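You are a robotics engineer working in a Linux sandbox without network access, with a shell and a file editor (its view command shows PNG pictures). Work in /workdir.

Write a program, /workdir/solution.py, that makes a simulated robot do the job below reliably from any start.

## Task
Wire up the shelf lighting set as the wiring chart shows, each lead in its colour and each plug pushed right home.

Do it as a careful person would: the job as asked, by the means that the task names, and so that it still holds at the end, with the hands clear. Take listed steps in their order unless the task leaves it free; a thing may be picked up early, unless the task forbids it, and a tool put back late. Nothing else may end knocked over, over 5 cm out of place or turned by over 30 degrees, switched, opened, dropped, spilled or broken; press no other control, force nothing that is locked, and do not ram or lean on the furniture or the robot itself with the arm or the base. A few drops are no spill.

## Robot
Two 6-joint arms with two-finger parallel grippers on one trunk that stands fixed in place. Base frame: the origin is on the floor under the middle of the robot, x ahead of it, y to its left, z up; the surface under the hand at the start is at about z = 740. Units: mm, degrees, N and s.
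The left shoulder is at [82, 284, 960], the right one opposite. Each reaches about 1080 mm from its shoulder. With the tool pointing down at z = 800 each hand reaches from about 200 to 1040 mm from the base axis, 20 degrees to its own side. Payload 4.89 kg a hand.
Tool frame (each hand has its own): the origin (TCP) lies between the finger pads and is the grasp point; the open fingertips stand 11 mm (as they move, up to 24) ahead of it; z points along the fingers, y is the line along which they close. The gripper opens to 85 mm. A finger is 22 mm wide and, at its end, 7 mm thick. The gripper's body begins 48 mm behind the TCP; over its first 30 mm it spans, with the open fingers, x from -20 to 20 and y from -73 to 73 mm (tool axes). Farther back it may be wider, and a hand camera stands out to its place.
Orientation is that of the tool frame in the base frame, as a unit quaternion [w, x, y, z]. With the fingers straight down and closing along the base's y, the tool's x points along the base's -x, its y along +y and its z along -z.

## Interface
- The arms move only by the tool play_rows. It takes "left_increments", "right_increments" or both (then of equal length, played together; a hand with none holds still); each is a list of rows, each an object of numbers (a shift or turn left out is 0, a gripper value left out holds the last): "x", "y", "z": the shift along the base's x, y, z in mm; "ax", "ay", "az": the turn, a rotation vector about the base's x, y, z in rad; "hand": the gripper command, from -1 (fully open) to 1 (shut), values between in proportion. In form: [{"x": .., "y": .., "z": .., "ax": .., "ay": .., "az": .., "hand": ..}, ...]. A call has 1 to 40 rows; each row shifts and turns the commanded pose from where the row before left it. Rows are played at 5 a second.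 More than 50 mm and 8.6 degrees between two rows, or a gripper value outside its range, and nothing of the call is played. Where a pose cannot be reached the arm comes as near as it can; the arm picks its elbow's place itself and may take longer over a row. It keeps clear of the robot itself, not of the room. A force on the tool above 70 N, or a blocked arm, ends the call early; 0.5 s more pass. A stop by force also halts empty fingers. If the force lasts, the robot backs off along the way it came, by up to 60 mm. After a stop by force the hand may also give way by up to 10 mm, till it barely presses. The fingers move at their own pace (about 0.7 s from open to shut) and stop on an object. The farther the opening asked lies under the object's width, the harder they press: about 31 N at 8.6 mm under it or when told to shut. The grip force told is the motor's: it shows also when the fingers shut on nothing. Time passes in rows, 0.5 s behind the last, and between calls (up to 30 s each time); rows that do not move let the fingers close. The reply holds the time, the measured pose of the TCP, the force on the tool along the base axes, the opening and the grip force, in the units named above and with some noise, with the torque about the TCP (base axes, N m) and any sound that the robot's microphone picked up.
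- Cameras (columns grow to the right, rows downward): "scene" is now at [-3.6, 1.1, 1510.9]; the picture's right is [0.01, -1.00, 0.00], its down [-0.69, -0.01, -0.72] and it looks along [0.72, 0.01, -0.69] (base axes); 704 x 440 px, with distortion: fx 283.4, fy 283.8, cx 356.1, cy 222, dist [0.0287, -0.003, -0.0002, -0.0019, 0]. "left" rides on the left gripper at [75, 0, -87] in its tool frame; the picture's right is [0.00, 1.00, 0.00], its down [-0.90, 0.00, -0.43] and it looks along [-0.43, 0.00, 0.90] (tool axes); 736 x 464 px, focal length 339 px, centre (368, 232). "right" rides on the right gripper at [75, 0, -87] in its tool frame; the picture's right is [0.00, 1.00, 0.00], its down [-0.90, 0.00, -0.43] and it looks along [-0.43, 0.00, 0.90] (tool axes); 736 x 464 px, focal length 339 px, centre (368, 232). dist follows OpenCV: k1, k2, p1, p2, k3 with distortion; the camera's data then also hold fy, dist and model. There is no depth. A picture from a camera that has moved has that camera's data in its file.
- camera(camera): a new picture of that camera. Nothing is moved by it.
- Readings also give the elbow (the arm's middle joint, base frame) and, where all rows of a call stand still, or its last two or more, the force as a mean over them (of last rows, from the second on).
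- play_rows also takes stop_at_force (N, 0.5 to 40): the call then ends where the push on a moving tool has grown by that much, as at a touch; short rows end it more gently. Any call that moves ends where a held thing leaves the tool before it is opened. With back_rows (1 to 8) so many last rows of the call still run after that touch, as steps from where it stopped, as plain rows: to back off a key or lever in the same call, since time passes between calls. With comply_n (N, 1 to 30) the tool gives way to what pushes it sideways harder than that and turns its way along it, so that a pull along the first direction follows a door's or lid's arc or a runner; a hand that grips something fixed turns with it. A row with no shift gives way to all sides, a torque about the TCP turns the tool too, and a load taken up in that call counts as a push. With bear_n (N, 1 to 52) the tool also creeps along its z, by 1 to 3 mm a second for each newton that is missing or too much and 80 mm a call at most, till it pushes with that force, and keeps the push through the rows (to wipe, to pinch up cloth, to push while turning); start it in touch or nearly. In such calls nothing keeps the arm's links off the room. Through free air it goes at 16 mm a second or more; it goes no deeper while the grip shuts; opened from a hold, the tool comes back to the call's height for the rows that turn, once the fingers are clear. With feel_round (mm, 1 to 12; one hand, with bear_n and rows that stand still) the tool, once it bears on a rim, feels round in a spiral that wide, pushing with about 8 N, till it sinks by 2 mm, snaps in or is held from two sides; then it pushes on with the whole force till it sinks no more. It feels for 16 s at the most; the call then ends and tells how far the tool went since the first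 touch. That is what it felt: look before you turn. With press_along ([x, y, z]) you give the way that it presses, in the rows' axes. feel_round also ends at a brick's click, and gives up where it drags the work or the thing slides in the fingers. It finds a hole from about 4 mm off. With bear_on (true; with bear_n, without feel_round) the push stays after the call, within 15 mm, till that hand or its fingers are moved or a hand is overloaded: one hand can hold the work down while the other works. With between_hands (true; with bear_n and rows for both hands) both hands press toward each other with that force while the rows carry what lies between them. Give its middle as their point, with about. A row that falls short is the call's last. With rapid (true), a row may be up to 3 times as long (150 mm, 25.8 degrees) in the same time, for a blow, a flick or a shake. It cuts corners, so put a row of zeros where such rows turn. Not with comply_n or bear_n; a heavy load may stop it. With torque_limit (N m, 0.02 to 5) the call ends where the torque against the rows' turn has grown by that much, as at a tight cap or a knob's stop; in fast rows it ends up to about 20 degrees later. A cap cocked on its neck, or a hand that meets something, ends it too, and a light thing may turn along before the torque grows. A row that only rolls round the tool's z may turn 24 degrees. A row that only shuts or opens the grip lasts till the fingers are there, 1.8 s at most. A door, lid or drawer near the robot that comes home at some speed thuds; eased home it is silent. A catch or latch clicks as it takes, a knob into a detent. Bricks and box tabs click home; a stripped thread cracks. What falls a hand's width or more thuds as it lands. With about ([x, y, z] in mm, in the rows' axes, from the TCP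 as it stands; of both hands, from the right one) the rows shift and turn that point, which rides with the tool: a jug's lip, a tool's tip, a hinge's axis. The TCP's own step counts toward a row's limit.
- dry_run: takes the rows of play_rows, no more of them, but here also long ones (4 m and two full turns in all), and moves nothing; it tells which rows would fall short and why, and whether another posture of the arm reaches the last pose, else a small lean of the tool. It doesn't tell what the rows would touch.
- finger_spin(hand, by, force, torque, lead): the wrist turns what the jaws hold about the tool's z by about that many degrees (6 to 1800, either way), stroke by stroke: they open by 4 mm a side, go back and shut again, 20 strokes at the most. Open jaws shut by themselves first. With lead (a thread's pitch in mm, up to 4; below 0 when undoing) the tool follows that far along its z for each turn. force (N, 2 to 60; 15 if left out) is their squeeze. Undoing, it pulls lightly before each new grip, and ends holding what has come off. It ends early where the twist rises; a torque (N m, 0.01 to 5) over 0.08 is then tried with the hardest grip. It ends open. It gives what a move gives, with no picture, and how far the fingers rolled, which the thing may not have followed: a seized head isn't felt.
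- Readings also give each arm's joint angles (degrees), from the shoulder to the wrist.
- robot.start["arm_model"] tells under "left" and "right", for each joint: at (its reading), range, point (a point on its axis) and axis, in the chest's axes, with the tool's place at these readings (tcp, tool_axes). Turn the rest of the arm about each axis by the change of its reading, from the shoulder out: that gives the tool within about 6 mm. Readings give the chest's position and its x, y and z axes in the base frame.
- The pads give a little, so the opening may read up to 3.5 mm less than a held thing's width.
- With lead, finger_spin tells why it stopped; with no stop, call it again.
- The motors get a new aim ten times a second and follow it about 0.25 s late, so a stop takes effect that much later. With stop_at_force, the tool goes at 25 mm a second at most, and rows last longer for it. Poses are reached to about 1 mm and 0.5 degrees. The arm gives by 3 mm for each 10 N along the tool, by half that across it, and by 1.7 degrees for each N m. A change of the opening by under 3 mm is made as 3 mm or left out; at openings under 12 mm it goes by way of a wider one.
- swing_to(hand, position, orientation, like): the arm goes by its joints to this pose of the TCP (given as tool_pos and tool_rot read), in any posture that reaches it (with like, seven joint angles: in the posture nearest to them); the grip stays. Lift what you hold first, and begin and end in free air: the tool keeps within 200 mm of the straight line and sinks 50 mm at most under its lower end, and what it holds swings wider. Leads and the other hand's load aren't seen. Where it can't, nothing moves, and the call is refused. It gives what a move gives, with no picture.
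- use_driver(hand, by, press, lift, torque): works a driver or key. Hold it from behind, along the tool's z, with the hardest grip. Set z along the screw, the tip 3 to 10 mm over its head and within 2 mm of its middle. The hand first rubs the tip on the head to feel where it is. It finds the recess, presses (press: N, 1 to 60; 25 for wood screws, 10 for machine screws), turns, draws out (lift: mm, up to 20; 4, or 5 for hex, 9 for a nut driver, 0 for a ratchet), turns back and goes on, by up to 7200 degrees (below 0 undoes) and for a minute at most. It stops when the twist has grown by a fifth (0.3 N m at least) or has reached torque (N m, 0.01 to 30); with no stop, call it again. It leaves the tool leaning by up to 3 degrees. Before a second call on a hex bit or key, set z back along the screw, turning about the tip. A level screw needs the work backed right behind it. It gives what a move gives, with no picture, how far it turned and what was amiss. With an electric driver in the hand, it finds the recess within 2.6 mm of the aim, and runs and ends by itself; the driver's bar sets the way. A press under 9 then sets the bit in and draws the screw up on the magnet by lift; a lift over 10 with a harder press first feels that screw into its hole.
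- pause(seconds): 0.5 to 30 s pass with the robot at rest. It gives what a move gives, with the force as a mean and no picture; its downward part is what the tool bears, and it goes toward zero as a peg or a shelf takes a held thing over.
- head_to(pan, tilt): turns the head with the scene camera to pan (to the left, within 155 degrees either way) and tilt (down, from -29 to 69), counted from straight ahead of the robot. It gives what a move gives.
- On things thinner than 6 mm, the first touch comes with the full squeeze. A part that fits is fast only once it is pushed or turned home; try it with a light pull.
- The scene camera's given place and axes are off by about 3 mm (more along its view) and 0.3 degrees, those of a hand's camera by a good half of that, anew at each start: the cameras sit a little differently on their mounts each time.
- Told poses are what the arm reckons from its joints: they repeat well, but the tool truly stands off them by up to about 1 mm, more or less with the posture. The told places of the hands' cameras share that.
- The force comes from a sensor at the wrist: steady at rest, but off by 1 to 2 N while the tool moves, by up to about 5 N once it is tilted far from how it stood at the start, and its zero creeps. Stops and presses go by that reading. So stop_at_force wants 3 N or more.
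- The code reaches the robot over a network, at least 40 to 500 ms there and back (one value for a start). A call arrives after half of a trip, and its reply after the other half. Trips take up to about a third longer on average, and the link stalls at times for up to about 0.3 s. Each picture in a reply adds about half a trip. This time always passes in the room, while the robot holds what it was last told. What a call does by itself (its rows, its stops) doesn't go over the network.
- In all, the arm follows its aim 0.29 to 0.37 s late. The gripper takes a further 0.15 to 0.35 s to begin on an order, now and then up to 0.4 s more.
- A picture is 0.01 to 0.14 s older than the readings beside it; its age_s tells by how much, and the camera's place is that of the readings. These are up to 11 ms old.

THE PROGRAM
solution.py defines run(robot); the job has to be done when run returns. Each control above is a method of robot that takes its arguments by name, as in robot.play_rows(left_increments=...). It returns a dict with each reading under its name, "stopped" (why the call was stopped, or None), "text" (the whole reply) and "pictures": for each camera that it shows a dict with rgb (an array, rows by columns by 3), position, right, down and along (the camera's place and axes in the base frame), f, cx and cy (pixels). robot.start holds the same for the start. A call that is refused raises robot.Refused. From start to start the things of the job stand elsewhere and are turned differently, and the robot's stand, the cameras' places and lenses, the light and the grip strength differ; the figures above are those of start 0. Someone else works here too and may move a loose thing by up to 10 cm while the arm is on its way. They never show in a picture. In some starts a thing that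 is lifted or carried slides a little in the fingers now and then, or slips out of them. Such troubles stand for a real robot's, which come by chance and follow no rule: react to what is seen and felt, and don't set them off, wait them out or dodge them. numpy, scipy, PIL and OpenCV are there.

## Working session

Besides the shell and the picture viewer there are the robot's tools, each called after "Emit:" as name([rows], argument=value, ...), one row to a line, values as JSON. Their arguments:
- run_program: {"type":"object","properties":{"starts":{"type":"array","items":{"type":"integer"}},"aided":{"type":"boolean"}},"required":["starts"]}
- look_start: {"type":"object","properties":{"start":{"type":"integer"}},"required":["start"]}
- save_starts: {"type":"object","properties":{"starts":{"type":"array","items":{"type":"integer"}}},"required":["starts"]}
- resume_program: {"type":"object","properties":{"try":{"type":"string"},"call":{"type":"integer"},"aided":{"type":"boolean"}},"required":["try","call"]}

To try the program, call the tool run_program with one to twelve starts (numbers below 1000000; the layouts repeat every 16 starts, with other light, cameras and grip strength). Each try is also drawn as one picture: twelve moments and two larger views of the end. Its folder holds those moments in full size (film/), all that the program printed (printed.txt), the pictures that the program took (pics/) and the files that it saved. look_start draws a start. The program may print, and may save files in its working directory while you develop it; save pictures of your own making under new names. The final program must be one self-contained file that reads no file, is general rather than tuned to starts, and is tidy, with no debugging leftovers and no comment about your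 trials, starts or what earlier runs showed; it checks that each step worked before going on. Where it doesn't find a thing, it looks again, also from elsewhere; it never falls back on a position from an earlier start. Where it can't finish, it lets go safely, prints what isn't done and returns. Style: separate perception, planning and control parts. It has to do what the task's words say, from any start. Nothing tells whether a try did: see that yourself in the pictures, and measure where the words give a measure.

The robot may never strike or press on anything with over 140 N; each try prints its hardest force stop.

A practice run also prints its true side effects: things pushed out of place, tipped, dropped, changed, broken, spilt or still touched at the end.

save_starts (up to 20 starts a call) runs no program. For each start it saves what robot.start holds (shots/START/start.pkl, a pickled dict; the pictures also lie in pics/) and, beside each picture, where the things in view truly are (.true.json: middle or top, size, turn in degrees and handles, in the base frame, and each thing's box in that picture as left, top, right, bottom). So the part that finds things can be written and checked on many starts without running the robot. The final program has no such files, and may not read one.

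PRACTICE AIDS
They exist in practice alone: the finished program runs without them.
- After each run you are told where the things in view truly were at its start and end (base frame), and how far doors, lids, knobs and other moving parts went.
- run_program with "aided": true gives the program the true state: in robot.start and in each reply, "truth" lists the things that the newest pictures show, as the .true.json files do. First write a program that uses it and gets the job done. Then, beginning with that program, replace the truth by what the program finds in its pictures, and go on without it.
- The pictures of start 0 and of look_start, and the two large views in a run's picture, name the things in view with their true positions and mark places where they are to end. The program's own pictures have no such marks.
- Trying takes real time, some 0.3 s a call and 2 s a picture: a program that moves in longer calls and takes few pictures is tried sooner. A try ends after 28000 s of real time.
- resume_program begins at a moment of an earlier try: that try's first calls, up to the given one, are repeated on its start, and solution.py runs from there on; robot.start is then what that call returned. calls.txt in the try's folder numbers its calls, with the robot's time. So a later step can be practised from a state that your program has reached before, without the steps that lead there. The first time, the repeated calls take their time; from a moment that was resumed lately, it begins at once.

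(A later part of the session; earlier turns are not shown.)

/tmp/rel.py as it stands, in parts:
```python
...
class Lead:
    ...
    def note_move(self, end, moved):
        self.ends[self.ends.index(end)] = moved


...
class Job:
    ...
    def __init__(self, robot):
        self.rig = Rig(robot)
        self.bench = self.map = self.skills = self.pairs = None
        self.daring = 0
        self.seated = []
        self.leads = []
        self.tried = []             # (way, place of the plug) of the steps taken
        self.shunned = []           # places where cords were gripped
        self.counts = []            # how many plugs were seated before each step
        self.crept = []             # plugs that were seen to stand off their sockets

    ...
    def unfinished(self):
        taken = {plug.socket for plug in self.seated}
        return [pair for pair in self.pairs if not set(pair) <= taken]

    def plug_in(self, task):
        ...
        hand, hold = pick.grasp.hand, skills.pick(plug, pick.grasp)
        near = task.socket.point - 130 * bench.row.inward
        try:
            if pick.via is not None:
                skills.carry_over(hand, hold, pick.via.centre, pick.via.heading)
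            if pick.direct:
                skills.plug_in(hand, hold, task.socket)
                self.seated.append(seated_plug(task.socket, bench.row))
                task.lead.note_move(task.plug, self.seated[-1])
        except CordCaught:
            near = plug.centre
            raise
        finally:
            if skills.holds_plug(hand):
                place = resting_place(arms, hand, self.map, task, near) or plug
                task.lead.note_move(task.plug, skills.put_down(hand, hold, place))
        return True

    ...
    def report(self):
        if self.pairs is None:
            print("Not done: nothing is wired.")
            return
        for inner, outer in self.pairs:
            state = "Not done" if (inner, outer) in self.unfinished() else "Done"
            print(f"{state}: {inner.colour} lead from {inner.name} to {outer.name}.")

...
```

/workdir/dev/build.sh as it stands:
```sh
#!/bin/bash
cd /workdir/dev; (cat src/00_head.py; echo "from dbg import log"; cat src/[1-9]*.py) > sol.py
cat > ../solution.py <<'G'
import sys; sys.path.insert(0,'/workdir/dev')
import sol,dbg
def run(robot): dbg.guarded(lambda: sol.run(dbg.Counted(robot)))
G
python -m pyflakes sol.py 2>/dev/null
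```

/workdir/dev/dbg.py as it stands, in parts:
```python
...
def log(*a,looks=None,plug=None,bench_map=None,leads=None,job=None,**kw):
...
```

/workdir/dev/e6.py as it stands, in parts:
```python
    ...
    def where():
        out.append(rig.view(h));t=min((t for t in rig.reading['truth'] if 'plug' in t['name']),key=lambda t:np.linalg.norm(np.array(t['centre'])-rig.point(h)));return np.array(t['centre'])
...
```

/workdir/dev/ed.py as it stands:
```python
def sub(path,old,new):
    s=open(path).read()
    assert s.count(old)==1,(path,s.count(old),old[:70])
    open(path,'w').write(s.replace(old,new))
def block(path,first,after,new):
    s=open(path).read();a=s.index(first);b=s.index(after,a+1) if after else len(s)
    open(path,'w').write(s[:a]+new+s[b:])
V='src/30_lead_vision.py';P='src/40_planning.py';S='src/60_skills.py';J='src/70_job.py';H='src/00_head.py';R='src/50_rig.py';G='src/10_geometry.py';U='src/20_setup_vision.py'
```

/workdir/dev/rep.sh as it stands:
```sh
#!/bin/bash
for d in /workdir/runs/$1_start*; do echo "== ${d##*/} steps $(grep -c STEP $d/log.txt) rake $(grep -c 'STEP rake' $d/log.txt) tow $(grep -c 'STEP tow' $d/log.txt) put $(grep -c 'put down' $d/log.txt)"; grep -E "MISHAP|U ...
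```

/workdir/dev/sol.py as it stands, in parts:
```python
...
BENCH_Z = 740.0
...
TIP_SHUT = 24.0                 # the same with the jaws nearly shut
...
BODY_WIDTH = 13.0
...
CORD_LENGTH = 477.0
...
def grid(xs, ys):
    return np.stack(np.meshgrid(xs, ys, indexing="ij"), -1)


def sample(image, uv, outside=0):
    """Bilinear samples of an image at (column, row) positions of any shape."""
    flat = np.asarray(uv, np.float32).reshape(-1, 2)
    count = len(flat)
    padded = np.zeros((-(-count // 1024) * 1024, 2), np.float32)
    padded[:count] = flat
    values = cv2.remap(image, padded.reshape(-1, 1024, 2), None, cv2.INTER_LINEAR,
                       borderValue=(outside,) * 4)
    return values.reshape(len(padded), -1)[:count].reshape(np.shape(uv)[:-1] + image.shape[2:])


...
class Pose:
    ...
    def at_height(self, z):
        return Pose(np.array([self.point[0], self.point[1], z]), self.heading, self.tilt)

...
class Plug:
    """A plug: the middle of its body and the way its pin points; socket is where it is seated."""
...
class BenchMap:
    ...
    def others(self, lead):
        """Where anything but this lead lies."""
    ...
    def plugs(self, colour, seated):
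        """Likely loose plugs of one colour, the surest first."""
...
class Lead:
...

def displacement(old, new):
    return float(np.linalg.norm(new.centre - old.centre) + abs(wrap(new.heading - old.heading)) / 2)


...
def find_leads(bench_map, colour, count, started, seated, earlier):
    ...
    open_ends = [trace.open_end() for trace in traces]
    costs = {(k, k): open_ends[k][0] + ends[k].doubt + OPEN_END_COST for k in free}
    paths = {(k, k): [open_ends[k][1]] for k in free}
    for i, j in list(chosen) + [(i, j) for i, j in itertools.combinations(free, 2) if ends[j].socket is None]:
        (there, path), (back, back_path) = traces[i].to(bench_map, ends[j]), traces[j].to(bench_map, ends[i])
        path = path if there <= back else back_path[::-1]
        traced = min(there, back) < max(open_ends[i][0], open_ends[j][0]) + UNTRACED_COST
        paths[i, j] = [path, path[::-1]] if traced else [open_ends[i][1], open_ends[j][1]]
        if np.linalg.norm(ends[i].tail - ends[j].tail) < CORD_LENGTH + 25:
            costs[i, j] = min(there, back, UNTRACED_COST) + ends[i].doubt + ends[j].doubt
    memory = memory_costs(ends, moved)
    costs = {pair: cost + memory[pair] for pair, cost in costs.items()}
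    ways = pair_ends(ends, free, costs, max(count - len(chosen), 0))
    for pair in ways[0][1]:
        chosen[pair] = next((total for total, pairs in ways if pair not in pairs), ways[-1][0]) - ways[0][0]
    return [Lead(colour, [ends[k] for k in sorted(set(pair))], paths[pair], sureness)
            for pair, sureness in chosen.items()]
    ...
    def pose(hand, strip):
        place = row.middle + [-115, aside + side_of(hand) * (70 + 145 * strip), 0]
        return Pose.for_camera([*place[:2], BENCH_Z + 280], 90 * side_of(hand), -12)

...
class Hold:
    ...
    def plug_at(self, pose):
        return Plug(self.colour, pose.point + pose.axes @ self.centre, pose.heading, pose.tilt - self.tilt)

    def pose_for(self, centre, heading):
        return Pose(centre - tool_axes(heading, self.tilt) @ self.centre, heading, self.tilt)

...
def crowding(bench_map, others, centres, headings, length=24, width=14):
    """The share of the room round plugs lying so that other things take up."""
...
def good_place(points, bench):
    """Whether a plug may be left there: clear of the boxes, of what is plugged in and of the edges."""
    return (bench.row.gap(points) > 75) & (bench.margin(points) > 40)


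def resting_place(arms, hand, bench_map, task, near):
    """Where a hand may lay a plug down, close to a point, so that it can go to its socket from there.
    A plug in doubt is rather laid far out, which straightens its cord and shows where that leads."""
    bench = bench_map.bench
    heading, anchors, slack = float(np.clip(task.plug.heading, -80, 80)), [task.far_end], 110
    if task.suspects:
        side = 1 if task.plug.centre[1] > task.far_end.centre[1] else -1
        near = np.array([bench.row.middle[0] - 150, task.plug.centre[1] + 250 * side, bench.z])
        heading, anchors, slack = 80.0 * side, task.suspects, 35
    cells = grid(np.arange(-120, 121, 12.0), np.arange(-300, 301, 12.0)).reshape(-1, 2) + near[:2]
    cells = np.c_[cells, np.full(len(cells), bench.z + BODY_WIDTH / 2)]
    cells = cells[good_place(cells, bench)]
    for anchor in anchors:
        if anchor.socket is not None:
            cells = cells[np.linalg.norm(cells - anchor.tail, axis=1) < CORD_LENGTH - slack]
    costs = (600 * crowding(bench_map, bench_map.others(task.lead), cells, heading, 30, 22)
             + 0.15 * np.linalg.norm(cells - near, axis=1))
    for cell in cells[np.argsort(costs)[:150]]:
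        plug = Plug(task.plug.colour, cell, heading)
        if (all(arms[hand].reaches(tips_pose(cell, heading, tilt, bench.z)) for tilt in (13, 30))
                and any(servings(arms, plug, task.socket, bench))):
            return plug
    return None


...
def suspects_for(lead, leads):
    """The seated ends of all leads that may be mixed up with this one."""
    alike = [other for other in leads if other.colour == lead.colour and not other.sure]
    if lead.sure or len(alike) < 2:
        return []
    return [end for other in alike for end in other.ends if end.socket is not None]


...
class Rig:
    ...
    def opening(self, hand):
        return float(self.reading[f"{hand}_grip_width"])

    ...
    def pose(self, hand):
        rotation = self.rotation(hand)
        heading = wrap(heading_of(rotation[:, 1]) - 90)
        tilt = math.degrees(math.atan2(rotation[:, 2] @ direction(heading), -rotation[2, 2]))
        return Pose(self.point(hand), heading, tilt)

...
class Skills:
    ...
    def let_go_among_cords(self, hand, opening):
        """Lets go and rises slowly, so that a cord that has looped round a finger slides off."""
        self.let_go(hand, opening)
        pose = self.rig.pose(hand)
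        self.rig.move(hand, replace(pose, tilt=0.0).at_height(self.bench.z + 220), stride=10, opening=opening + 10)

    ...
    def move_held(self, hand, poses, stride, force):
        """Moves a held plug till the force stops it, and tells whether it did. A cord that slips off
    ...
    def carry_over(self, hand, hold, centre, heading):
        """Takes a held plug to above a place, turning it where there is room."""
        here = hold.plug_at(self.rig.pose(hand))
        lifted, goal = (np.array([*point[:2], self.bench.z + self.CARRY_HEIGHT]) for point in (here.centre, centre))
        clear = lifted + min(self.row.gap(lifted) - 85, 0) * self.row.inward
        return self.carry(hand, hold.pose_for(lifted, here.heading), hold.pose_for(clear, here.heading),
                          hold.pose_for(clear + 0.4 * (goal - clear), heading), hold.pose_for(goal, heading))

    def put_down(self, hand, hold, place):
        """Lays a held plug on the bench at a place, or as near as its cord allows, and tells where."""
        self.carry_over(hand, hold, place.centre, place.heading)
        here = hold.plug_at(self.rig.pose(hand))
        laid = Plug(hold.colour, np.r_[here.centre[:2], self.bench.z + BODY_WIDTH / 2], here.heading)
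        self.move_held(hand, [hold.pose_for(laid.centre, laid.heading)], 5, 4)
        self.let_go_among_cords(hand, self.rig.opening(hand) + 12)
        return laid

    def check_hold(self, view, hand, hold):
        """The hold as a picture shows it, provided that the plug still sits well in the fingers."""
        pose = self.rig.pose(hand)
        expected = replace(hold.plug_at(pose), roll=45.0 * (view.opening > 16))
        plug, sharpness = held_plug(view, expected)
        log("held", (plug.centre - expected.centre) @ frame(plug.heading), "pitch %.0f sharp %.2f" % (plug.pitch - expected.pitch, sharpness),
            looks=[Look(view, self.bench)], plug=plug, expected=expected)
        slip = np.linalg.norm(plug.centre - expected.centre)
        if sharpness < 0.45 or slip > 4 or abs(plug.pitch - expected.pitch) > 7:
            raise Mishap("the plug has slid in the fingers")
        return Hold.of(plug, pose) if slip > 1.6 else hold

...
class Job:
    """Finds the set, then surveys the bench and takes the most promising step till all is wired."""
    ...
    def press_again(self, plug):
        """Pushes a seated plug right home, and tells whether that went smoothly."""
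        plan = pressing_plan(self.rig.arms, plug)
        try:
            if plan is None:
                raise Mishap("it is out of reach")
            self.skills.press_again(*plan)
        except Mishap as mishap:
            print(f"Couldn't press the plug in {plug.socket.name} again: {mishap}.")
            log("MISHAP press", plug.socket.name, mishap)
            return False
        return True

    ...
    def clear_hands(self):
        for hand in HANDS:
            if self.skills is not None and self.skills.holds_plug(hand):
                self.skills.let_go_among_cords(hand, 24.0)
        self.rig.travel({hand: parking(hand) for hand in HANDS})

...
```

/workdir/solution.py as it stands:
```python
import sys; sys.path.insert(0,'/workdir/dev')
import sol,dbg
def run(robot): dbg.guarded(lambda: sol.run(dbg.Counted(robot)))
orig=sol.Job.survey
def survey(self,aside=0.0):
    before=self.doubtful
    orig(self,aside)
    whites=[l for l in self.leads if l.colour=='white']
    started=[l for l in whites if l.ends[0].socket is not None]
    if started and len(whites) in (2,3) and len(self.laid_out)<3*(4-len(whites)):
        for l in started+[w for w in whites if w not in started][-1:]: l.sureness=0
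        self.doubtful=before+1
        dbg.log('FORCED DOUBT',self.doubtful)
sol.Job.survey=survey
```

```bash
cd /workdir/dev; python - <<'E'
from ed import *
sub(G,'padded = np.zeros((-(-count // 1024) * 1024, 2), np.float32)','padded = np.zeros(((count // 1024 + 1) * 1024, 2), np.float32)')
block(P,'def resting_place','    for cell in cells[np.argsort(costs)[:150]]:','''def resting_place(arms, hand, bench_map, task, near):
    """Where a hand may lay a plug down, close to a point, so that it can go to its socket from there.
    A plug in doubt is rather laid far out, which straightens its cord and shows where that leads."""
    bench = bench_map.bench
    heading, anchors, slack, room = float(np.clip(task.plug.heading, -80, 80)), [task.far_end], 110, (30, 22)
    if task.suspects:
        side = 1 if task.plug.centre[1] > task.far_end.centre[1] else -1
        near = np.array([bench.row.middle[0] - 150, task.plug.centre[1] + 250 * side, bench.z])
        anchors = [end for end in task.suspects if within_one_lead(end, task.plug)]
        heading, slack, room = 80.0 * side, 35, (48, 36)
    cells = grid(np.arange(-120, 121, 12.0), np.arange(-300, 301, 12.0)).reshape(-1, 2) + near[:2]
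    cells = np.c_[cells, np.full(len(cells), bench.z + BODY_WIDTH / 2)]
    cells = cells[good_place(cells, bench) & (np.abs(cells[:, 1] - bench.row.middle[1]) < 530)]
    for anchor in anchors:
        if anchor.socket is not None:
            cells = cells[np.linalg.norm(cells - anchor.tail, axis=1) < CORD_LENGTH - slack]
    costs = (600 * crowding(bench_map, bench_map.others(task.lead), cells, heading, *room)
             + 0.15 * np.linalg.norm(cells - near, axis=1))
''')
sub(V,'def displacement(old, new):','''def within_one_lead(first, second):
    return np.linalg.norm(first.tail - second.tail) < CORD_LENGTH + 25


def displacement(old, new):''')
sub(V,'if np.linalg.norm(ends[i].tail - ends[j].tail) < CORD_LENGTH + 25:','if within_one_lead(ends[i], ends[j]):')
block(S,'    def put_down(','    def check_hold','''    def set_down(self, hand, pose):
        """Lowers a held plug towards a pose till it touches, and lets go."""
        self.move_held(hand, [pose], 5, 4)
        self.let_go_among_cords(hand, self.rig.opening(hand) + 12)

    def put_down(self, hand, hold, place):
        """Lays a held plug on the bench at a place, or as near as its cord allows, and tells where."""
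        self.carry_over(hand, hold, place.centre, place.heading)
        here = hold.plug_at(self.rig.pose(hand))
        laid = Plug(hold.colour, np.r_[here.centre[:2], self.bench.z + BODY_WIDTH / 2], here.heading)
        self.set_down(hand, hold.pose_for(laid.centre, laid.heading))
        return laid

''')
sub(J,'''                self.skills.let_go_among_cords(hand, 24.0)
''','''                self.skills.set_down(hand, self.rig.pose(hand).at_height(BENCH_Z + TIP_SHUT))
''')
sub(J,'''        except Mishap as mishap:
            print(f"Giving up: {mishap}.")
''','''        except Exception as trouble:
            log("CRASH", __import__("traceback").format_exc()[-250:])
            print(f"Giving up: {trouble}.")
''')
E
./build.sh; cat release.py; python release.py /tmp/rel.py; python unused.py; awk 'length>120' /tmp/rel.py; grep -n "traceback\|log(" /tmp/rel.py; python - <<'E'
import sol,numpy as np
print(sol.sample(np.zeros((5,5),np.float32),np.zeros((0,7,2))).shape,sol.sample(np.ones((5,5,3),np.float32),np.ones((1024,2))).shape)
E
cat >> ../solution.py <<'E'
orig=sol.Job.survey
def survey(self,aside=0.0):
    before=self.doubtful
    orig(self,aside)
    whites=[l for l in self.leads if l.colour=='white']
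    started=[l for l in whites if l.ends[0].socket is not None]
    if started and len(whites) in (2,3) and len(self.laid_out)<3*(4-len(whites)):
        for l in started+[w for w in whites if w not in started][-1:]: l.sureness=0
        self.doubtful=before+1
        dbg.log('FORCED DOUBT',self.doubtful)
sol.Job.survey=survey
E
```

```text
import ast,glob,sys
src=''.join(open(f).read() for f in sorted(glob.glob('/workdir/dev/src/*.py')))
drop=set()
for n in ast.walk(ast.parse(src)):
    if isinstance(n,ast.Expr) and isinstance(n.value,ast.Call) and getattr(n.value.func,'id','')=='log':
        drop|=set(range(n.lineno,n.end_lineno+1))
out=''.join(l for i,l in enumerate(src.splitlines(True),1) if i not in drop)
compile(out,'solution.py','exec')
open(sys.argv[1] if len(sys.argv)>1 else '/workdir/solution.py','w').write(out)
print(len(out.splitlines()),'lines')
2217 lines
undefined set()
290:    logs = cv2.GaussianBlur(np.log(picture + 12), (0, 0), 0.6 / step)
352:    red, blue = math.log(ring[0] / ring[1]), math.log(ring[2] / ring[1])
444:    logs = np.log(cv2.GaussianBlur(picture.astype(np.float32), (0, 0), 0.8) + 8)
530:        red, blue = np.log(relative[..., 0] / relative[..., 1]), np.log(relative[..., 2] / relative[..., 1])
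722:    logs = np.log(cv2.GaussianBlur(view.rgb.astype(np.float32), (0, 0), 0.7) + 10)
743:    red, green, blue = np.moveaxis(np.log(cv2.GaussianBlur(rgb.astype(np.float32), (0, 0), 1.0) + 6), -1, 0)
810:    on_cost, pin_cost = -np.log(0.04 + 0.96 * present), -np.log(0.15 + 0.85 * np.maximum(metal, 0.5 * anything))
811:    off_cost = -np.log(1 - 0.8 * own * told)
1006:    return -np.log(np.clip(own / 0.8 + 0.6 * hidden, 0.1, 1)).astype(np.float32)
(0, 7) (1024, 3)
```

Emit:
run_program(starts=[100,27,103,13], aided=true)

```text
start 100: the program ran to its end; ended at 2042 s after 1167 calls; force stops 0; side effects: none; picture: runs/024_start100/film.png
truly, at the start (base frame, mm): red lead middle [686.0, 151.0, 743.0]; red plug middle [696.0, 412.0, 746.0], turned -3.0 degrees; red plug middle [677.0, -111.0, 746.0], turned 177.0 degrees; yellow lead middle [797.0, 127.0, 743.0]; yellow plug middle [845.0, 384.0, 746.0], turned 1.0 degrees; yellow plug middle [738.0, -128.0, 746.0], turned 175.0 degrees; blue lead middle [833.0, 142.0, 743.0]; blue plug middle [794.0, 402.0, 746.0], turned 9.0 degrees; blue plug middle [878.0, -117.0, 746.0], turned -176.0 degrees; white lead middle [642.0, -73.0, 743.0]; white plug middle [654.0, 188.0, 746.0], turned -3.0 degrees; white plug middle [630.0, -334.0, 746.0], turned 177.0 degrees; white lead middle [740.0, 16.0, 745.0]; white plug middle [703.0, 273.0, 746.0], turned 12.0 degrees; white plug middle [813.0, -230.0, 748.0], turned -148.0 degrees; white lead middle [822.0, -91.0, 743.0]
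truly, at the end (base frame, mm): red lead middle [758.0, 283.0, 750.0]; red plug middle [881.0, 425.0, 764.0], turned -90.0 degrees; red plug middle [881.0, 155.0, 764.0], turned -90.0 degrees; yellow lead middle [771.0, 271.0, 750.0]; yellow plug middle [883.0, 335.0, 764.0], turned -90.0 degrees; yellow plug middle [883.0, 120.0, 764.0], turned -90.0 degrees; blue lead middle [785.0, 221.0, 757.0]; blue plug middle [883.0, 245.0, 764.0], turned -90.0 degrees; blue plug middle [883.0, 85.0, 764.0], turned 57.0 degrees; white lead middle [772.0, -175.0, 750.0]; white plug middle [881.0, -20.0, 764.0], turned -90.0 degrees; white plug middle [881.0, -352.0, 764.0], turned -90.0 degrees; white lead middle [780.0, -91.0, 751.0]; white plug middle [881.0, 50.0, 764.0], turned -90.0 degrees; white plug middle [881.0, -278.0, 764.0], turned -90.0 degrees; white lead middle [805.0, -126.0, 753.0]
done 7, not done 0

start 27: the program ran to its end; ended at 2197 s after 1205 calls; force stops 0; side effects: none; picture: runs/024_start27/film.png
truly, at the start (base frame, mm): red lead middle [665.0, 126.0, 743.0]; red plug middle [667.0, 387.0, 746.0], turned 0.0 degrees; red plug middle [664.0, -136.0, 746.0], turned 180.0 degrees; yellow lead middle [847.0, 61.0, 743.0]; yellow plug middle [845.0, 324.0, 746.0], turned 1.0 degrees; yellow plug middle [849.0, -203.0, 746.0], turned 180.0 degrees; blue lead middle [752.0, 143.0, 743.0]; blue plug middle [729.0, 404.0, 746.0], turned 9.0 degrees; blue plug middle [791.0, -116.0, 746.0], turned -174.0 degrees; white lead middle [706.0, 36.0, 743.0]; white plug middle [653.0, 290.0, 747.0], turned 12.0 degrees; white plug middle [746.0, -221.0, 746.0], turned -174.0 degrees; white lead middle [706.0, -93.0, 744.0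]; white plug middle [699.0, 165.0, 746.0], turned 7.0 degrees; white plug middle [712.0, -352.0, 746.0], turned -173.0 degrees; white lead middle [768.0, -88.0, 743.0]
truly, at the end (base frame, mm): red lead middle [759.0, 294.0, 749.0]; red plug middle [881.0, 425.0, 764.0], turned -90.0 degrees; red plug middle [881.0, 155.0, 764.0], turned -90.0 degrees; yellow lead middle [764.0, 263.0, 749.0]; yellow plug middle [884.0, 335.0, 764.0], turned -90.0 degrees; yellow plug middle [883.0, 120.0, 764.0], turned -90.0 degrees; blue lead middle [789.0, 209.0, 752.0]; blue plug middle [883.0, 245.0, 764.0], turned -90.0 degrees; blue plug middle [884.0, 85.0, 764.0], turned -90.0 degrees; white lead middle [788.0, -160.0, 750.0]; white plug middle [881.0, -20.0, 764.0], turned -90.0 degrees; white plug middle [881.0, -352.0, 764.0], turned -90.0 degrees; white lead middle [796.0, 0.0, 752.0]; white plug middle [881.0, 15.0, 764.0], turned -33.0 degrees; white plug middle [881.0, -130.0, 764.0], turned -90.0 degrees; white lead middle [788.0, -68.0, 749.0]
done 7, not done 0

start 103: the program ran to its end; ended at 1933 s after 1087 calls; force stops 0; side effects: none; picture: runs/024_start103/film.png
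truly, at the start (base frame, mm): red lead middle [662.0, 21.0, 743.0]; red plug middle [646.0, 282.0, 746.0], turned 3.0 degrees; red plug middle [678.0, -240.0, 746.0], turned -177.0 degrees; yellow lead middle [730.0, 89.0, 743.0]; yellow plug middle [717.0, 352.0, 746.0], turned 3.0 degrees; yellow plug middle [744.0, -174.0, 746.0], turned -177.0 degrees; blue lead middle [814.0, -65.0, 743.0]; blue plug middle [799.0, 197.0, 746.0], turned 4.0 degrees; blue plug middle [850.0, -325.0, 746.0], turned -172.0 degrees; white lead middle [642.0, -103.0, 743.0]; white plug middle [644.0, 158.0, 746.0], turned 0.0 degrees; white plug middle [639.0, -364.0, 746.0], turned 180.0 degrees; white lead middle [728.0, -217.0, 743.0]; white plug middle [722.0, 44.0, 746.0], turned 2.0 degrees; white plug middle [736.0, -478.0, 746.0], turned -178.0 degrees; white lead middle [795.0, -74.0, 743.0]
truly, at the end (base frame, mm): red lead middle [758.0, 194.0, 750.0]; red plug middle [881.0, 325.0, 764.0], turned -90.0 degrees; red plug middle [881.0, 55.0, 764.0], turned -90.0 degrees; yellow lead middle [756.0, 144.0, 750.0]; yellow plug middle [883.0, 235.0, 764.0], turned -90.0 degrees; yellow plug middle [883.0, 20.0, 764.0], turned -90.0 degrees; blue lead middle [763.0, 71.0, 749.0]; blue plug middle [883.0, 145.0, 764.0], turned -90.0 degrees; blue plug middle [884.0, -15.0, 764.0], turned -90.0 degrees; white lead middle [777.0, -196.0, 751.0]; white plug middle [881.0, -50.0, 764.0], turned -90.0 degrees; white plug middle [881.0, -378.0, 764.0], turned -90.0 degrees; white lead middle [771.0, -115.0, 750.0]; white plug middle [881.0, -84.0, 764.0], turned -91.0 degrees; white plug middle [881.0, -230.0, 764.0], turned -90.0 degrees; white lead middle [800.0, -246.0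, 749.0]
done 7, not done 0

start 13: the program ran to its end; ended at 1824 s after 977 calls; force stops 0; side effects: none; picture: runs/024_start13/film.png
truly, at the start (base frame, mm): red lead middle [671.0, 409.0, 743.0]; red plug middle [658.0, 670.0, 746.0], turned 3.0 degrees; red plug middle [684.0, 148.0, 746.0], turned -177.0 degrees; yellow lead middle [825.0, 411.0, 743.0]; yellow plug middle [768.0, 666.0, 746.0], turned 9.0 degrees; yellow plug middle [887.0, 157.0, 747.0], turned -177.0 degrees; blue lead middle [872.0, 236.0, 743.0]; blue plug middle [863.0, 500.0, 746.0], turned 2.0 degrees; blue plug middle [882.0, -26.0, 746.0], turned -177.0 degrees; white lead middle [656.0, 219.0, 743.0]; white plug middle [643.0, 480.0, 746.0], turned 3.0 degrees; white plug middle [669.0, -42.0, 746.0], turned -177.0 degrees; white lead middle [815.0, 270.0, 743.0]; white plug middle [821.0, 531.0, 746.0], turned 1.0 degrees; white plug middle [811.0, 9.0, 746.0], turned 179.0 degrees; white lead middle [771.0, 153.0, 743.0]
truly, at the end (base frame, mm): red lead middle [758.0, 493.0, 750.0]; red plug middle [881.0, 625.0, 764.0], turned -90.0 degrees; red plug middle [881.0, 355.0, 764.0], turned -90.0 degrees; yellow lead middle [759.0, 451.0, 749.0]; yellow plug middle [883.0, 535.0, 764.0], turned -90.0 degrees; yellow plug middle [883.0, 320.0, 764.0], turned -90.0 degrees; blue lead middle [772.0, 423.0, 752.0]; blue plug middle [883.0, 445.0, 764.0], turned -91.0 degrees; blue plug middle [883.0, 285.0, 764.0], turned 2.0 degrees; white lead middle [768.0, 89.0, 754.0]; white plug middle [881.0, 250.0, 764.0], turned -90.0 degrees; white plug middle [881.0, -78.0, 764.0], turned -90.0 degrees; white lead middle [762.0, 83.0, 750.0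]; white plug middle [881.0, 145.0, 764.0], turned -90.0 degrees; white plug middle [881.0, -4.0, 764.0], turned -90.0 degrees; white lead middle [772.0, 25.0, 753.0]
done 7, not done 0
```

```bash
cd /workdir/dev; ./rep.sh 024; for s in 100 27; do echo == $s; grep -E "survey|STEP|put down|FORCED|MISHAP" /workdir/runs/024_start$s/log.txt | sed -e "s/('[ryb]', [0-9], [0-9]*), //g" -e "s/('w', //g" -e 's/ 746.5\]/]/; s/p0 r0//' | awk '/FORCED/{f=1} f' | grep -v FORCED | head -42 | cut -c1-80 | paste - - - | tr -s ' '; done
```

```text
== 024_start100 steps 32 rake 2 tow 3 put 6
[92] MISHAP there is no room for the fingers 
[174] MISHAP there is no room for the fingers 
[193] MISHAP there is no room for the fingers 
[279] MISHAP there is no room for the fingers 
[316] MISHAP there is no room for the fingers 
[641] MISHAP the fingers met something beside the plug 
[927] MISHAP there is no room for the fingers 
TRUE OUT [-1.9 -1.1 -0.7 -0.9 -0.2 -0.1 -0.5  nan -0.2  nan  nan  nan  0.7  1. ]
PAIRS right 2
TRUE OUT [-1.9 -1.1 -0.7 -0.9 -0.2 -0.1 -0.5  nan -0.2  nan  nan  nan  0.7  1. ]
PAIRS right 2
== 024_start103 steps 28 rake 0 tow 4 put 6
[149] MISHAP there is no room for the fingers 
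[399] TEXT right hand out of reach, approached as far as the arm can: row 3 (row 3: joint 3 at its end (1 is at the shoulder); short by 9.0 mm and 1.0 degrees) 
[447] MISHAP there is no room for the fingers 
[654] MISHAP there is no room for the fingers 
[679] MISHAP the cord was caught or slipped 
[698] MISHAP there is no room for the fingers 
[721] MISHAP the cord was caught or slipped 
TRUE OUT [-0.   0.4  0.3 -0.3  0.2  0.2 -0.4 -0.4  nan  nan -0.5  nan -0.7  nan]
PAIRS right 2
TRUE OUT [-0.   0.4  0.3 -0.3  0.2 -0.8 -0.4 -0.4  nan  nan -0.5  nan -0.7  nan]
PAIRS right 2
== 024_start13 steps 23 rake 3 tow 0 put 6
[366] TEXT right hand out of reach, approached as far as the arm can: row 5 (row 5: joint 3 at its end (1 is at the shoulder); short by 5.0 mm and 4.0 degrees) 
[366] SHORT {'left': (array([633.3, 663. , 981.3]), array([780.9, 797.2, 919.3])), 'right': (array([843.4,  80.1, 861.3]), array([780.9, 111.7, 919.3]))} 
TRUE OUT [ 2.   2.2  2.   1.2  1.6  1.5  0.9  nan  nan  0.6  nan  0.2 -0.1  nan]
PAIRS right 2
TRUE OUT [ 2.   2.2  2.   1.2  1.6  1.5  0.9  nan  nan  0.6  nan  0.2 -0.1  nan]
PAIRS right 2
== 024_start27 steps 32 rake 4 tow 2 put 8
[181] MISHAP the fingers met something beside the plug 
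[390] MISHAP there is no room for the fingers 
[415] MISHAP the cord was caught or slipped 
[465] MISHAP there is no room for the fingers 
[612] MISHAP there is no room for the fingers 
[688] TEXT left hand out of reach, approached as far as the arm can: row 4 (row 4: joint 3 at its end (1 is at the shoulder); short by 10.0 mm and 1.0 degrees) 
[809] MISHAP the plug has slid in the fingers 
TRUE OUT [-1.2 -0.7 -0.8 -1.4 -0.9 -0.9  nan -0.5 -1.5  nan -1.6  nan  nan -1.8]
PAIRS right 2
TRUE OUT [-1.2 -1.7 -0.8 -1.4 -0.9 -1.9  nan -1.5 -1.5  nan -1.6  nan  nan -1.8]
PAIRS right 2
== 100
[242] STEP plug white[648.6 63.4] h92 channel 3 	[255] put down white[684.6 49.4] h80 	[272] survey [2, 47), 2, 76), 2, 76)] #025
[272] STEP plug white[853.6 276.4] h75 channel 2 	[279] MISHAP there is no room for the fingers 	[291] survey [2, 47), 2, 77), 2, 77)] #027
[291] STEP rake white[853.6 276.4] h75 	[309] survey [2, 47), 2, 75), 2, 75)] #028	[309] STEP plug white[836.6 276.4] h82 channel 2 
[316] MISHAP there is no room for the fingers 	[328] survey [2, 47), 2, 74), 2, 74)] #030	[328] STEP tow white[ 832.6 -237.6 ] h-78 
[352] survey [2, 47), 2, 73), 2, 73)] #032	[352] STEP plug white[ 816.6 -187.6 ] h-58 LIGHT A 	[366] put down white[ 744.6 -437.6 ] h-80 
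[383] survey [2, 47), 2, 34), 2, 34)] #035	[383] STEP plug white[828.6 71.4] h78 channel 2 	[398] put down white[804.6 21.4] h80 
[415] survey [2, 47), 2, 7), 2, 7)] #038	[415] STEP plug white[687.6 49.4] h80 channel 3 	[427] put down white[648.6 35.4] h80 
[444] survey [2, 47), 2, 7), 2, 7)] #041	[444] STEP plug white[ 746.6 -474.6 ] h-80 LIGHT A 	[459] put down white[ 720.6 -484.6 ] h-80 
[476] survey [2, 47), 2, 40), 2, 40)] #044	[476] STEP plug white[647.6 35.4] h78 channel 3 	[513] survey [2, 47), 2, 40)] #048
[513] STEP plug white[ 720.6 -483.6 ] h-80 LIGHT A 	[553] survey [2, 47), 2, 40)] #052	[553] STEP plug white[703.6 272.4] h100 channel 1 
[568] put down white[744.6 294.4] h80 	[585] survey [2, 36), 2, 36)] #055	[585] STEP plug white[806.6 24.4] h80 channel 2 
[627] survey [2, 36)] #059	[627] STEP plug white[ 802.6 -218.6 ] h-72 LIGHT C 	[641] MISHAP the fingers met something beside the plug 
[653] survey [2, 36)] #062	[653] STEP plug white[745.6 295.4] h80 channel 1 	[692] survey [2, 36)] #066
[692] STEP tow white[ 802.6 -216.6 ] h-72 	[715] survey [2, 93)] #068	[715] STEP plug white[ 786.6 -154.6 ] h-78 LIGHT C 
== 27
[166] STEP plug white[663.5 72.7] h108 channel 3 	[181] MISHAP the fingers met something beside the plug 	[193] survey [2, 75), 2, 6), 2, 6)] #017
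[193] STEP plug white[ 725.5 -416.3 ] h-45 LIGHT A 	[205] put down white[ 755.5 -486.3 ] h-80 	[222] survey [2, 75), 2, 78), 2, 78)] #020
[222] STEP plug white[664.5 64.7] h102 channel 3 	[237] put down white[791.5 74.7] h80 	[254] survey [2, 75), 2, 78), 2, 78)] #023
[254] STEP plug white[735.5 34.7] h112 channel 2 	[266] put down white[719.5 56.7] h80 	[283] survey [2, 75), 2, 73), 2, 73)] #026
[283] STEP plug white[780.5 80.7] h45 channel 3 	[322] survey [2, 75), 2, 73)] #030	[322] STEP plug white[ 752.5 -451.3 ] h-100 LIGHT A 
[364] survey [2, 75), 2, 73)] #034	[364] STEP rake white[874.5 222.7] h88 	[383] survey [2, 39), 2, 39)] #035
[383] STEP plug white[838.5 221.7] h90 channel 1 	[390] MISHAP there is no room for the fingers 	[402] survey [2, 41), 2, 41)] #037
[402] STEP tow white[838.5 222.7] h90 	[415] MISHAP the cord was caught or slipped 	[427] survey [2, 31), 2, 31)] #039
[427] STEP plug white[733.5 56.7] h100 channel 2 	[441] put down white[791.5 294.7] h80 	[458] survey [2, 35), 2, 35)] #042
[458] STEP plug white[ 845.5 -142.3 ] h-78 LIGHT C 	[465] MISHAP there is no room for the fingers 	[477] survey [2, 35), 2, 35)] #044
[477] STEP plug white[860.5 308.7] h20 channel 1 	[493] put down white[815.5 306.7] h80 	[510] survey [2, 20), 2, 20)] #047
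[510] STEP tow white[ 850.5 -157.3 ] h-90 	[536] survey [2, 48), 2, 48)] #049	[536] STEP plug white[823.5 229.7] h-28 channel 1 
[551] put down white[695.5 275.7] h80 	[568] survey [2, 22), 2, 22)] #052	[568] STEP plug white[781.5 283.7] h95 channel 2 
[605] survey [2, 22)] #056	[605] STEP plug white[840.5 56.7] h-58 LIGHT C 	[612] MISHAP there is no room for the fingers 
```

```bash
cd /workdir/dev; cat > checker.py <<'E'
"""development only: looks at the finished wiring so that the truth lists the white leads"""
import numpy as np
def run(robot):
    seen={};plugs={}
    def note(r):
        T=r.get('truth') or []
        for i,t in enumerate(T):
            if t['name'].endswith('plug'): plugs[round(t['centre'][1]/6)]=t
            if [u['name'] for u in T[i:i+3]]==['white lead','white plug','white plug']:
                seen[round(t['centre'][0]),round(t['centre'][1])]=sorted((round(T[i+1]['centre'][1]),round(T[i+2]['centre'][1])),reverse=True)
        return len(T)
    n=[note(robot.camera(camera=c)) for c in ('left','right','scene')]
    for pan in (-40,-50,-56,-62,-68,-74,-80,-88):
        robot.head_to(pan=pan,tilt=30);n.append(note(robot.camera(camera='scene')))
    pairs=sorted({tuple(p) for p in seen.values()},reverse=True)
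    print(n,'pairs',pairs,'spans',[a-b for a,b in pairs])
    print('x',[(t['name'][0],round(t['centre'][0],1)) for _,t in sorted(plugs.items(),reverse=True)])
E
cp checker.py ../solution.py; tail -2 /workdir/runs/024_start13/calls.txt
```

```text
976 1819.1 s camera
977 1824.2 s play_rows
```

Emit:
resume_program(try="024_start13", call=977, aided=true)

```text
start 13: the program ran to its end; ended at 1840 s after 19 calls; force stops 0; side effects: none; picture: runs/025_start13/film.png
truly, at the start (base frame, mm): red lead middle [671.0, 409.0, 743.0]; red plug middle [658.0, 670.0, 746.0], turned 3.0 degrees; red plug middle [684.0, 148.0, 746.0], turned -177.0 degrees; yellow lead middle [825.0, 411.0, 743.0]; yellow plug middle [768.0, 666.0, 746.0], turned 9.0 degrees; yellow plug middle [887.0, 157.0, 747.0], turned -177.0 degrees; blue lead middle [872.0, 236.0, 743.0]; blue plug middle [863.0, 500.0, 746.0], turned 2.0 degrees; blue plug middle [882.0, -26.0, 746.0], turned -177.0 degrees; white lead middle [656.0, 219.0, 743.0]; white plug middle [643.0, 480.0, 746.0], turned 3.0 degrees; white plug middle [669.0, -42.0, 746.0], turned -177.0 degrees; white lead middle [815.0, 270.0, 743.0]; white plug middle [821.0, 531.0, 746.0], turned 1.0 degrees; white plug middle [811.0, 9.0, 746.0], turned 179.0 degrees; white lead middle [771.0, 153.0, 743.0]
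truly, at the end (base frame, mm): red lead middle [758.0, 493.0, 750.0]; red plug middle [881.0, 625.0, 764.0], turned -90.0 degrees; yellow lead middle [759.0, 451.0, 749.0]; yellow plug middle [883.0, 535.0, 764.0], turned -90.0 degrees; blue lead middle [772.0, 423.0, 752.0]; blue plug middle [883.0, 445.0, 764.0], turned -91.0 degrees; white lead middle [768.0, 89.0, 754.0]; white plug middle [881.0, -78.0, 764.0], turned -90.0 degrees; white lead middle [762.0, 83.0, 750.0]; white plug middle [881.0, 145.0, 764.0], turned -90.0 degrees; white lead middle [772.0, 25.0, 753.0]; white plug middle [881.0, 180.0, 764.0], turned -90.0 degrees; white plug middle [881.0, -152.0, 764.0], turned -90.0 degrees; white lead middle [770.0, 89.0, 752.0]; white plug middle [881.0, 215.0, 764.0], turned -90.0 degrees; white plug middle [881.0, 70.0, 764.0], turned -90.0 degrees
[16, 16, 16, 16, 16, 16, 16, 16, 16, 16, 16] pairs [(250, -78), (215, 70), (180, -152), (145, -4)] spans [328, 145, 332, 149]
x [('r', 881.0), ('y', 883.0), ('b', 883.0), ('r', 881.0), ('y', 883.0), ('b', 883.0), ('w', 881.0), ('w', 881.0), ('w', 881.0), ('w', 881.0), ('w', 881.0), ('w', 881.0), ('w', 881.0), ('w', 881.0)]
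```

```bash
cd /workdir/dev; python release.py; cp ../solution.py rel_v2.py; diff rel_v1.py rel_v2.py | grep '^>' | cut -c3-; python -m pyflakes rel_v2.py
```

```text
2217 lines
    padded = np.zeros(((count // 1024 + 1) * 1024, 2), np.float32)
MOVED_FAR_COST = 36.0
LOST_LEAD_COST = 220.0
def within_one_lead(first, second):
    return np.linalg.norm(first.tail - second.tail) < CORD_LENGTH + 25


def displacement(old, new):
    return float(np.linalg.norm(new.centre - old.centre) + abs(wrap(new.heading - old.heading)) / 2)


    """{(i, j): sureness} of the earlier leads that were sure and whose ends still lie where they lay;
    and the other earlier leads."""
        distances = [displacement(old, end) if end.socket is old.socket else np.inf for end in ends]
    known, others = {}, []
        else:
            others.append(lead)
    return known, others


def moving_cost(old, new):
    """How unlikely it is that one plug has got from the old place to the new."""
    if new.socket is not None:
        return MOVED_FAR_COST * (old.socket is not new.socket)
    return min(9 * math.log1p(displacement(old, new) / 10) + 15 * (old.socket is not None), MOVED_FAR_COST)


def memory_costs(ends, earlier):
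    """How badly each two ends, as one lead, fit the leads as they last lay: plugs seldom move far, and
    the ends of a sure lead stay together. The diagonal is for leads with one end found."""
    olds = [(end, lead) for lead in earlier for end in lead.ends]
    moving = np.full((len(olds) + 1, len(ends)), MOVED_FAR_COST)
    mixing = np.zeros((len(olds) + 1,) * 2)
    for a, (old, lead) in enumerate(olds):
        moving[a] = [moving_cost(old, end) for end in ends]
        if lead.sure:
            mixing[a, :-1] = [0 if other is lead else lead.sureness / 2 for _, other in olds]
        mixing[a, a] = np.inf
    mixing = np.maximum(mixing, mixing.T)
    costs = (moving[:, None, :, None] + moving[None, :, None, :] + mixing[:, :, None, None]).min((0, 1))
    np.fill_diagonal(costs, moving.min(0) + MOVED_FAR_COST)
    return costs


def right_way_round(bench_map, layer, plug, ends, earlier):
    """A plug whose pin touches a cord like its own may be seen back to front. Gives it as it lay
    before and as its cord leads to one of the other ends."""
    def cost(way):
        trace = Trace(bench_map, layer, way)
        return (min([UNTRACED_COST] + [trace.to(bench_map, end)[0] for end in ends if end is not plug])
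                + min((moving_cost(old, way) for lead in earlier for old in lead.ends), default=0))

    turned = replace(plug, heading=wrap(plug.heading + 180))
    return turned if 1 < plug.doubt < 9.5 and cost(turned) + 10 < cost(plug) else plug
    haven't moved keep their pairing; the rest is paired by the cords, by how the leads last lay and
    by what is left over."""
    layer, earlier = cord_costs(bench_map, colour), [lead for lead in earlier if lead.colour == colour]
    ends = [right_way_round(bench_map, layer, end, ends, earlier) for end in ends]
    chosen, moved = known_pairs(ends, earlier)
        if within_one_lead(ends[i], ends[j]):
    memory = memory_costs(ends, moved)
    costs = {pair: cost + memory[pair] for pair, cost in costs.items()}
    """Where a hand may lay a plug down, close to a point, so that it can go to its socket from there.
    A plug in doubt is rather laid far out, which straightens its cord and shows where that leads."""
    heading, anchors, slack, room = float(np.clip(task.plug.heading, -80, 80)), [task.far_end], 110, (30, 22)
    if task.suspects:
        side = 1 if task.plug.centre[1] > task.far_end.centre[1] else -1
        near = np.array([bench.row.middle[0] - 150, task.plug.centre[1] + 250 * side, bench.z])
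        anchors = [end for end in task.suspects if within_one_lead(end, task.plug)]
        heading, slack, room = 80.0 * side, 35, (48, 36)
    cells = cells[good_place(cells, bench) & (np.abs(cells[:, 1] - bench.row.middle[1]) < 530)]
    for anchor in anchors:
        if anchor.socket is not None:
            cells = cells[np.linalg.norm(cells - anchor.tail, axis=1) < CORD_LENGTH - slack]
    costs = (600 * crowding(bench_map, bench_map.others(task.lead), cells, heading, *room)
    """A grasp; whether its hand takes the plug to its socket, and where it first draws the lead out to."""
    direct = [] if task.suspects else list(servings(arms, plug, task.socket, bench))
    """A loose plug and its socket, with the lead's other end and that one's socket. While the plug
    may be mixed up with another lead's, suspects are the seated plugs that it may belong to."""
    suspects: list
    rank: float
def suspects_for(lead, leads):
    """The seated ends of all leads that may be mixed up with this one."""
    alike = [other for other in leads if other.colour == lead.colour and not other.sure]
    if lead.sure or len(alike) < 2:
        return []
    return [end for other in alike for end in other.ends if end.socket is not None]


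def open_tasks(bench_map, leads, pairs, seated, guessing):
    lead's other end is in doubt, others of its colour wait; unless guessing, that is cleared up first."""
        ends, suspects = lead.both_ends(), [] if guessing else suspects_for(lead, leads)
            rank = -700.0 if suspects else rank
                tasks.append(Task(lead, plug, sockets[own], ends[far], sockets[far], suspects, rank + float(cost)))
    def shut_on(self, hand, width):
        """Grips a thing, lightly at first, so that a cord under the fingertips can slip away."""
        self.grip(hand, width + 0.5)
        self.grip(hand, 0)

        rig.shut_on(hand, plug.width)
    def set_down(self, hand, pose):
        """Lowers a held plug towards a pose till it touches, and lets go."""
        self.move_held(hand, [pose], 5, 4)
        self.let_go_among_cords(hand, self.rig.opening(hand) + 12)

        self.set_down(hand, hold.pose_for(laid.centre, laid.heading))
            rig.shut_on(hand, BODY_WIDTH)
    MOST_DOUBTFUL_SURVEYS = 9
        self.doubtful = 0           # for how many surveys on end leads may have been mixed up
        self.wired = []             # the leads that are finished
        self.laid_out = []          # places where plugs in doubt were laid
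        known, self.leads = self.leads + self.wired, []
        self.wired = [lead for lead in known if all(end in self.seated for end in lead.both_ends())]
        earlier = [lead for lead in known if lead not in self.wired]
        self.doubtful = self.doubtful + 1 if any(suspects_for(lead, self.leads) for lead in self.leads) else 0
        """Picks a plug up and plugs it in. Where no hand can do both, it is laid nearer to its socket, and
        where it may belong to another lead, it is laid out."""
                laid = skills.put_down(hand, hold, place)
                task.lead.note_move(task.plug, laid)
                if task.suspects:
                    self.laid_out.append(laid.centre)
        guessing = self.doubtful > self.MOST_DOUBTFUL_SURVEYS or idle > 2
        for task in open_tasks(self.map, self.leads, self.pairs, self.seated, guessing):
            layings = [place for place in self.laid_out if np.linalg.norm(place - task.plug.centre) < 60]
            rank = task.rank + 250 * len(layings) * bool(task.suspects)
                steps.append((rank + effort + 330 * tries.count(way.__name__), way, task, len(tries)))
                self.skills.set_down(hand, self.rig.pose(hand).at_height(BENCH_Z + TIP_SHUT))
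        except Exception as trouble:
            print(f"Giving up: {trouble}.")
python3.13: No module named pyflakes
```

```bash
cd /workdir/dev; python - <<'E'
from ed import *
sub(J,'''        self.tried = []  ''','''        self.guessed = []           # sockets that took a plug which may belong to another lead
        self.tried = []  ''')
sub(J,'''                task.lead.note_move(task.plug, self.seated[-1])
''','''                task.lead.note_move(task.plug, self.seated[-1])
                if task.far_end.socket is not None and suspects_for(task.lead, self.leads):
                    self.guessed.append(task.socket)
''')
sub(J,'''            state = "Not done" if (inner, outer) in self.unfinished() else "Done"
''','''            state = "Perhaps mixed up" if inner in self.guessed or outer in self.guessed else "Done"
            state = "Not done" if (inner, outer) in self.unfinished() else state
''')
E
grep -n -B1 -A8 "^class Socket" src/20_setup_vision.py; ./build.sh; python release.py /tmp/rel.py; python unused.py; awk 'length>120' /tmp/rel.py; python release.py; cp ../solution.py rel_v2.py
```

```text
37-@dataclass(eq=False)
38:class Socket:
39-    point: np.ndarray
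40-    colour: str
41-    on_controller: bool
42-    glyph: np.ndarray = None        # the letter printed over it, if any
43-    name: str = ""
44-
45-
46-@dataclass
2221 lines
undefined set()
2221 lines
```

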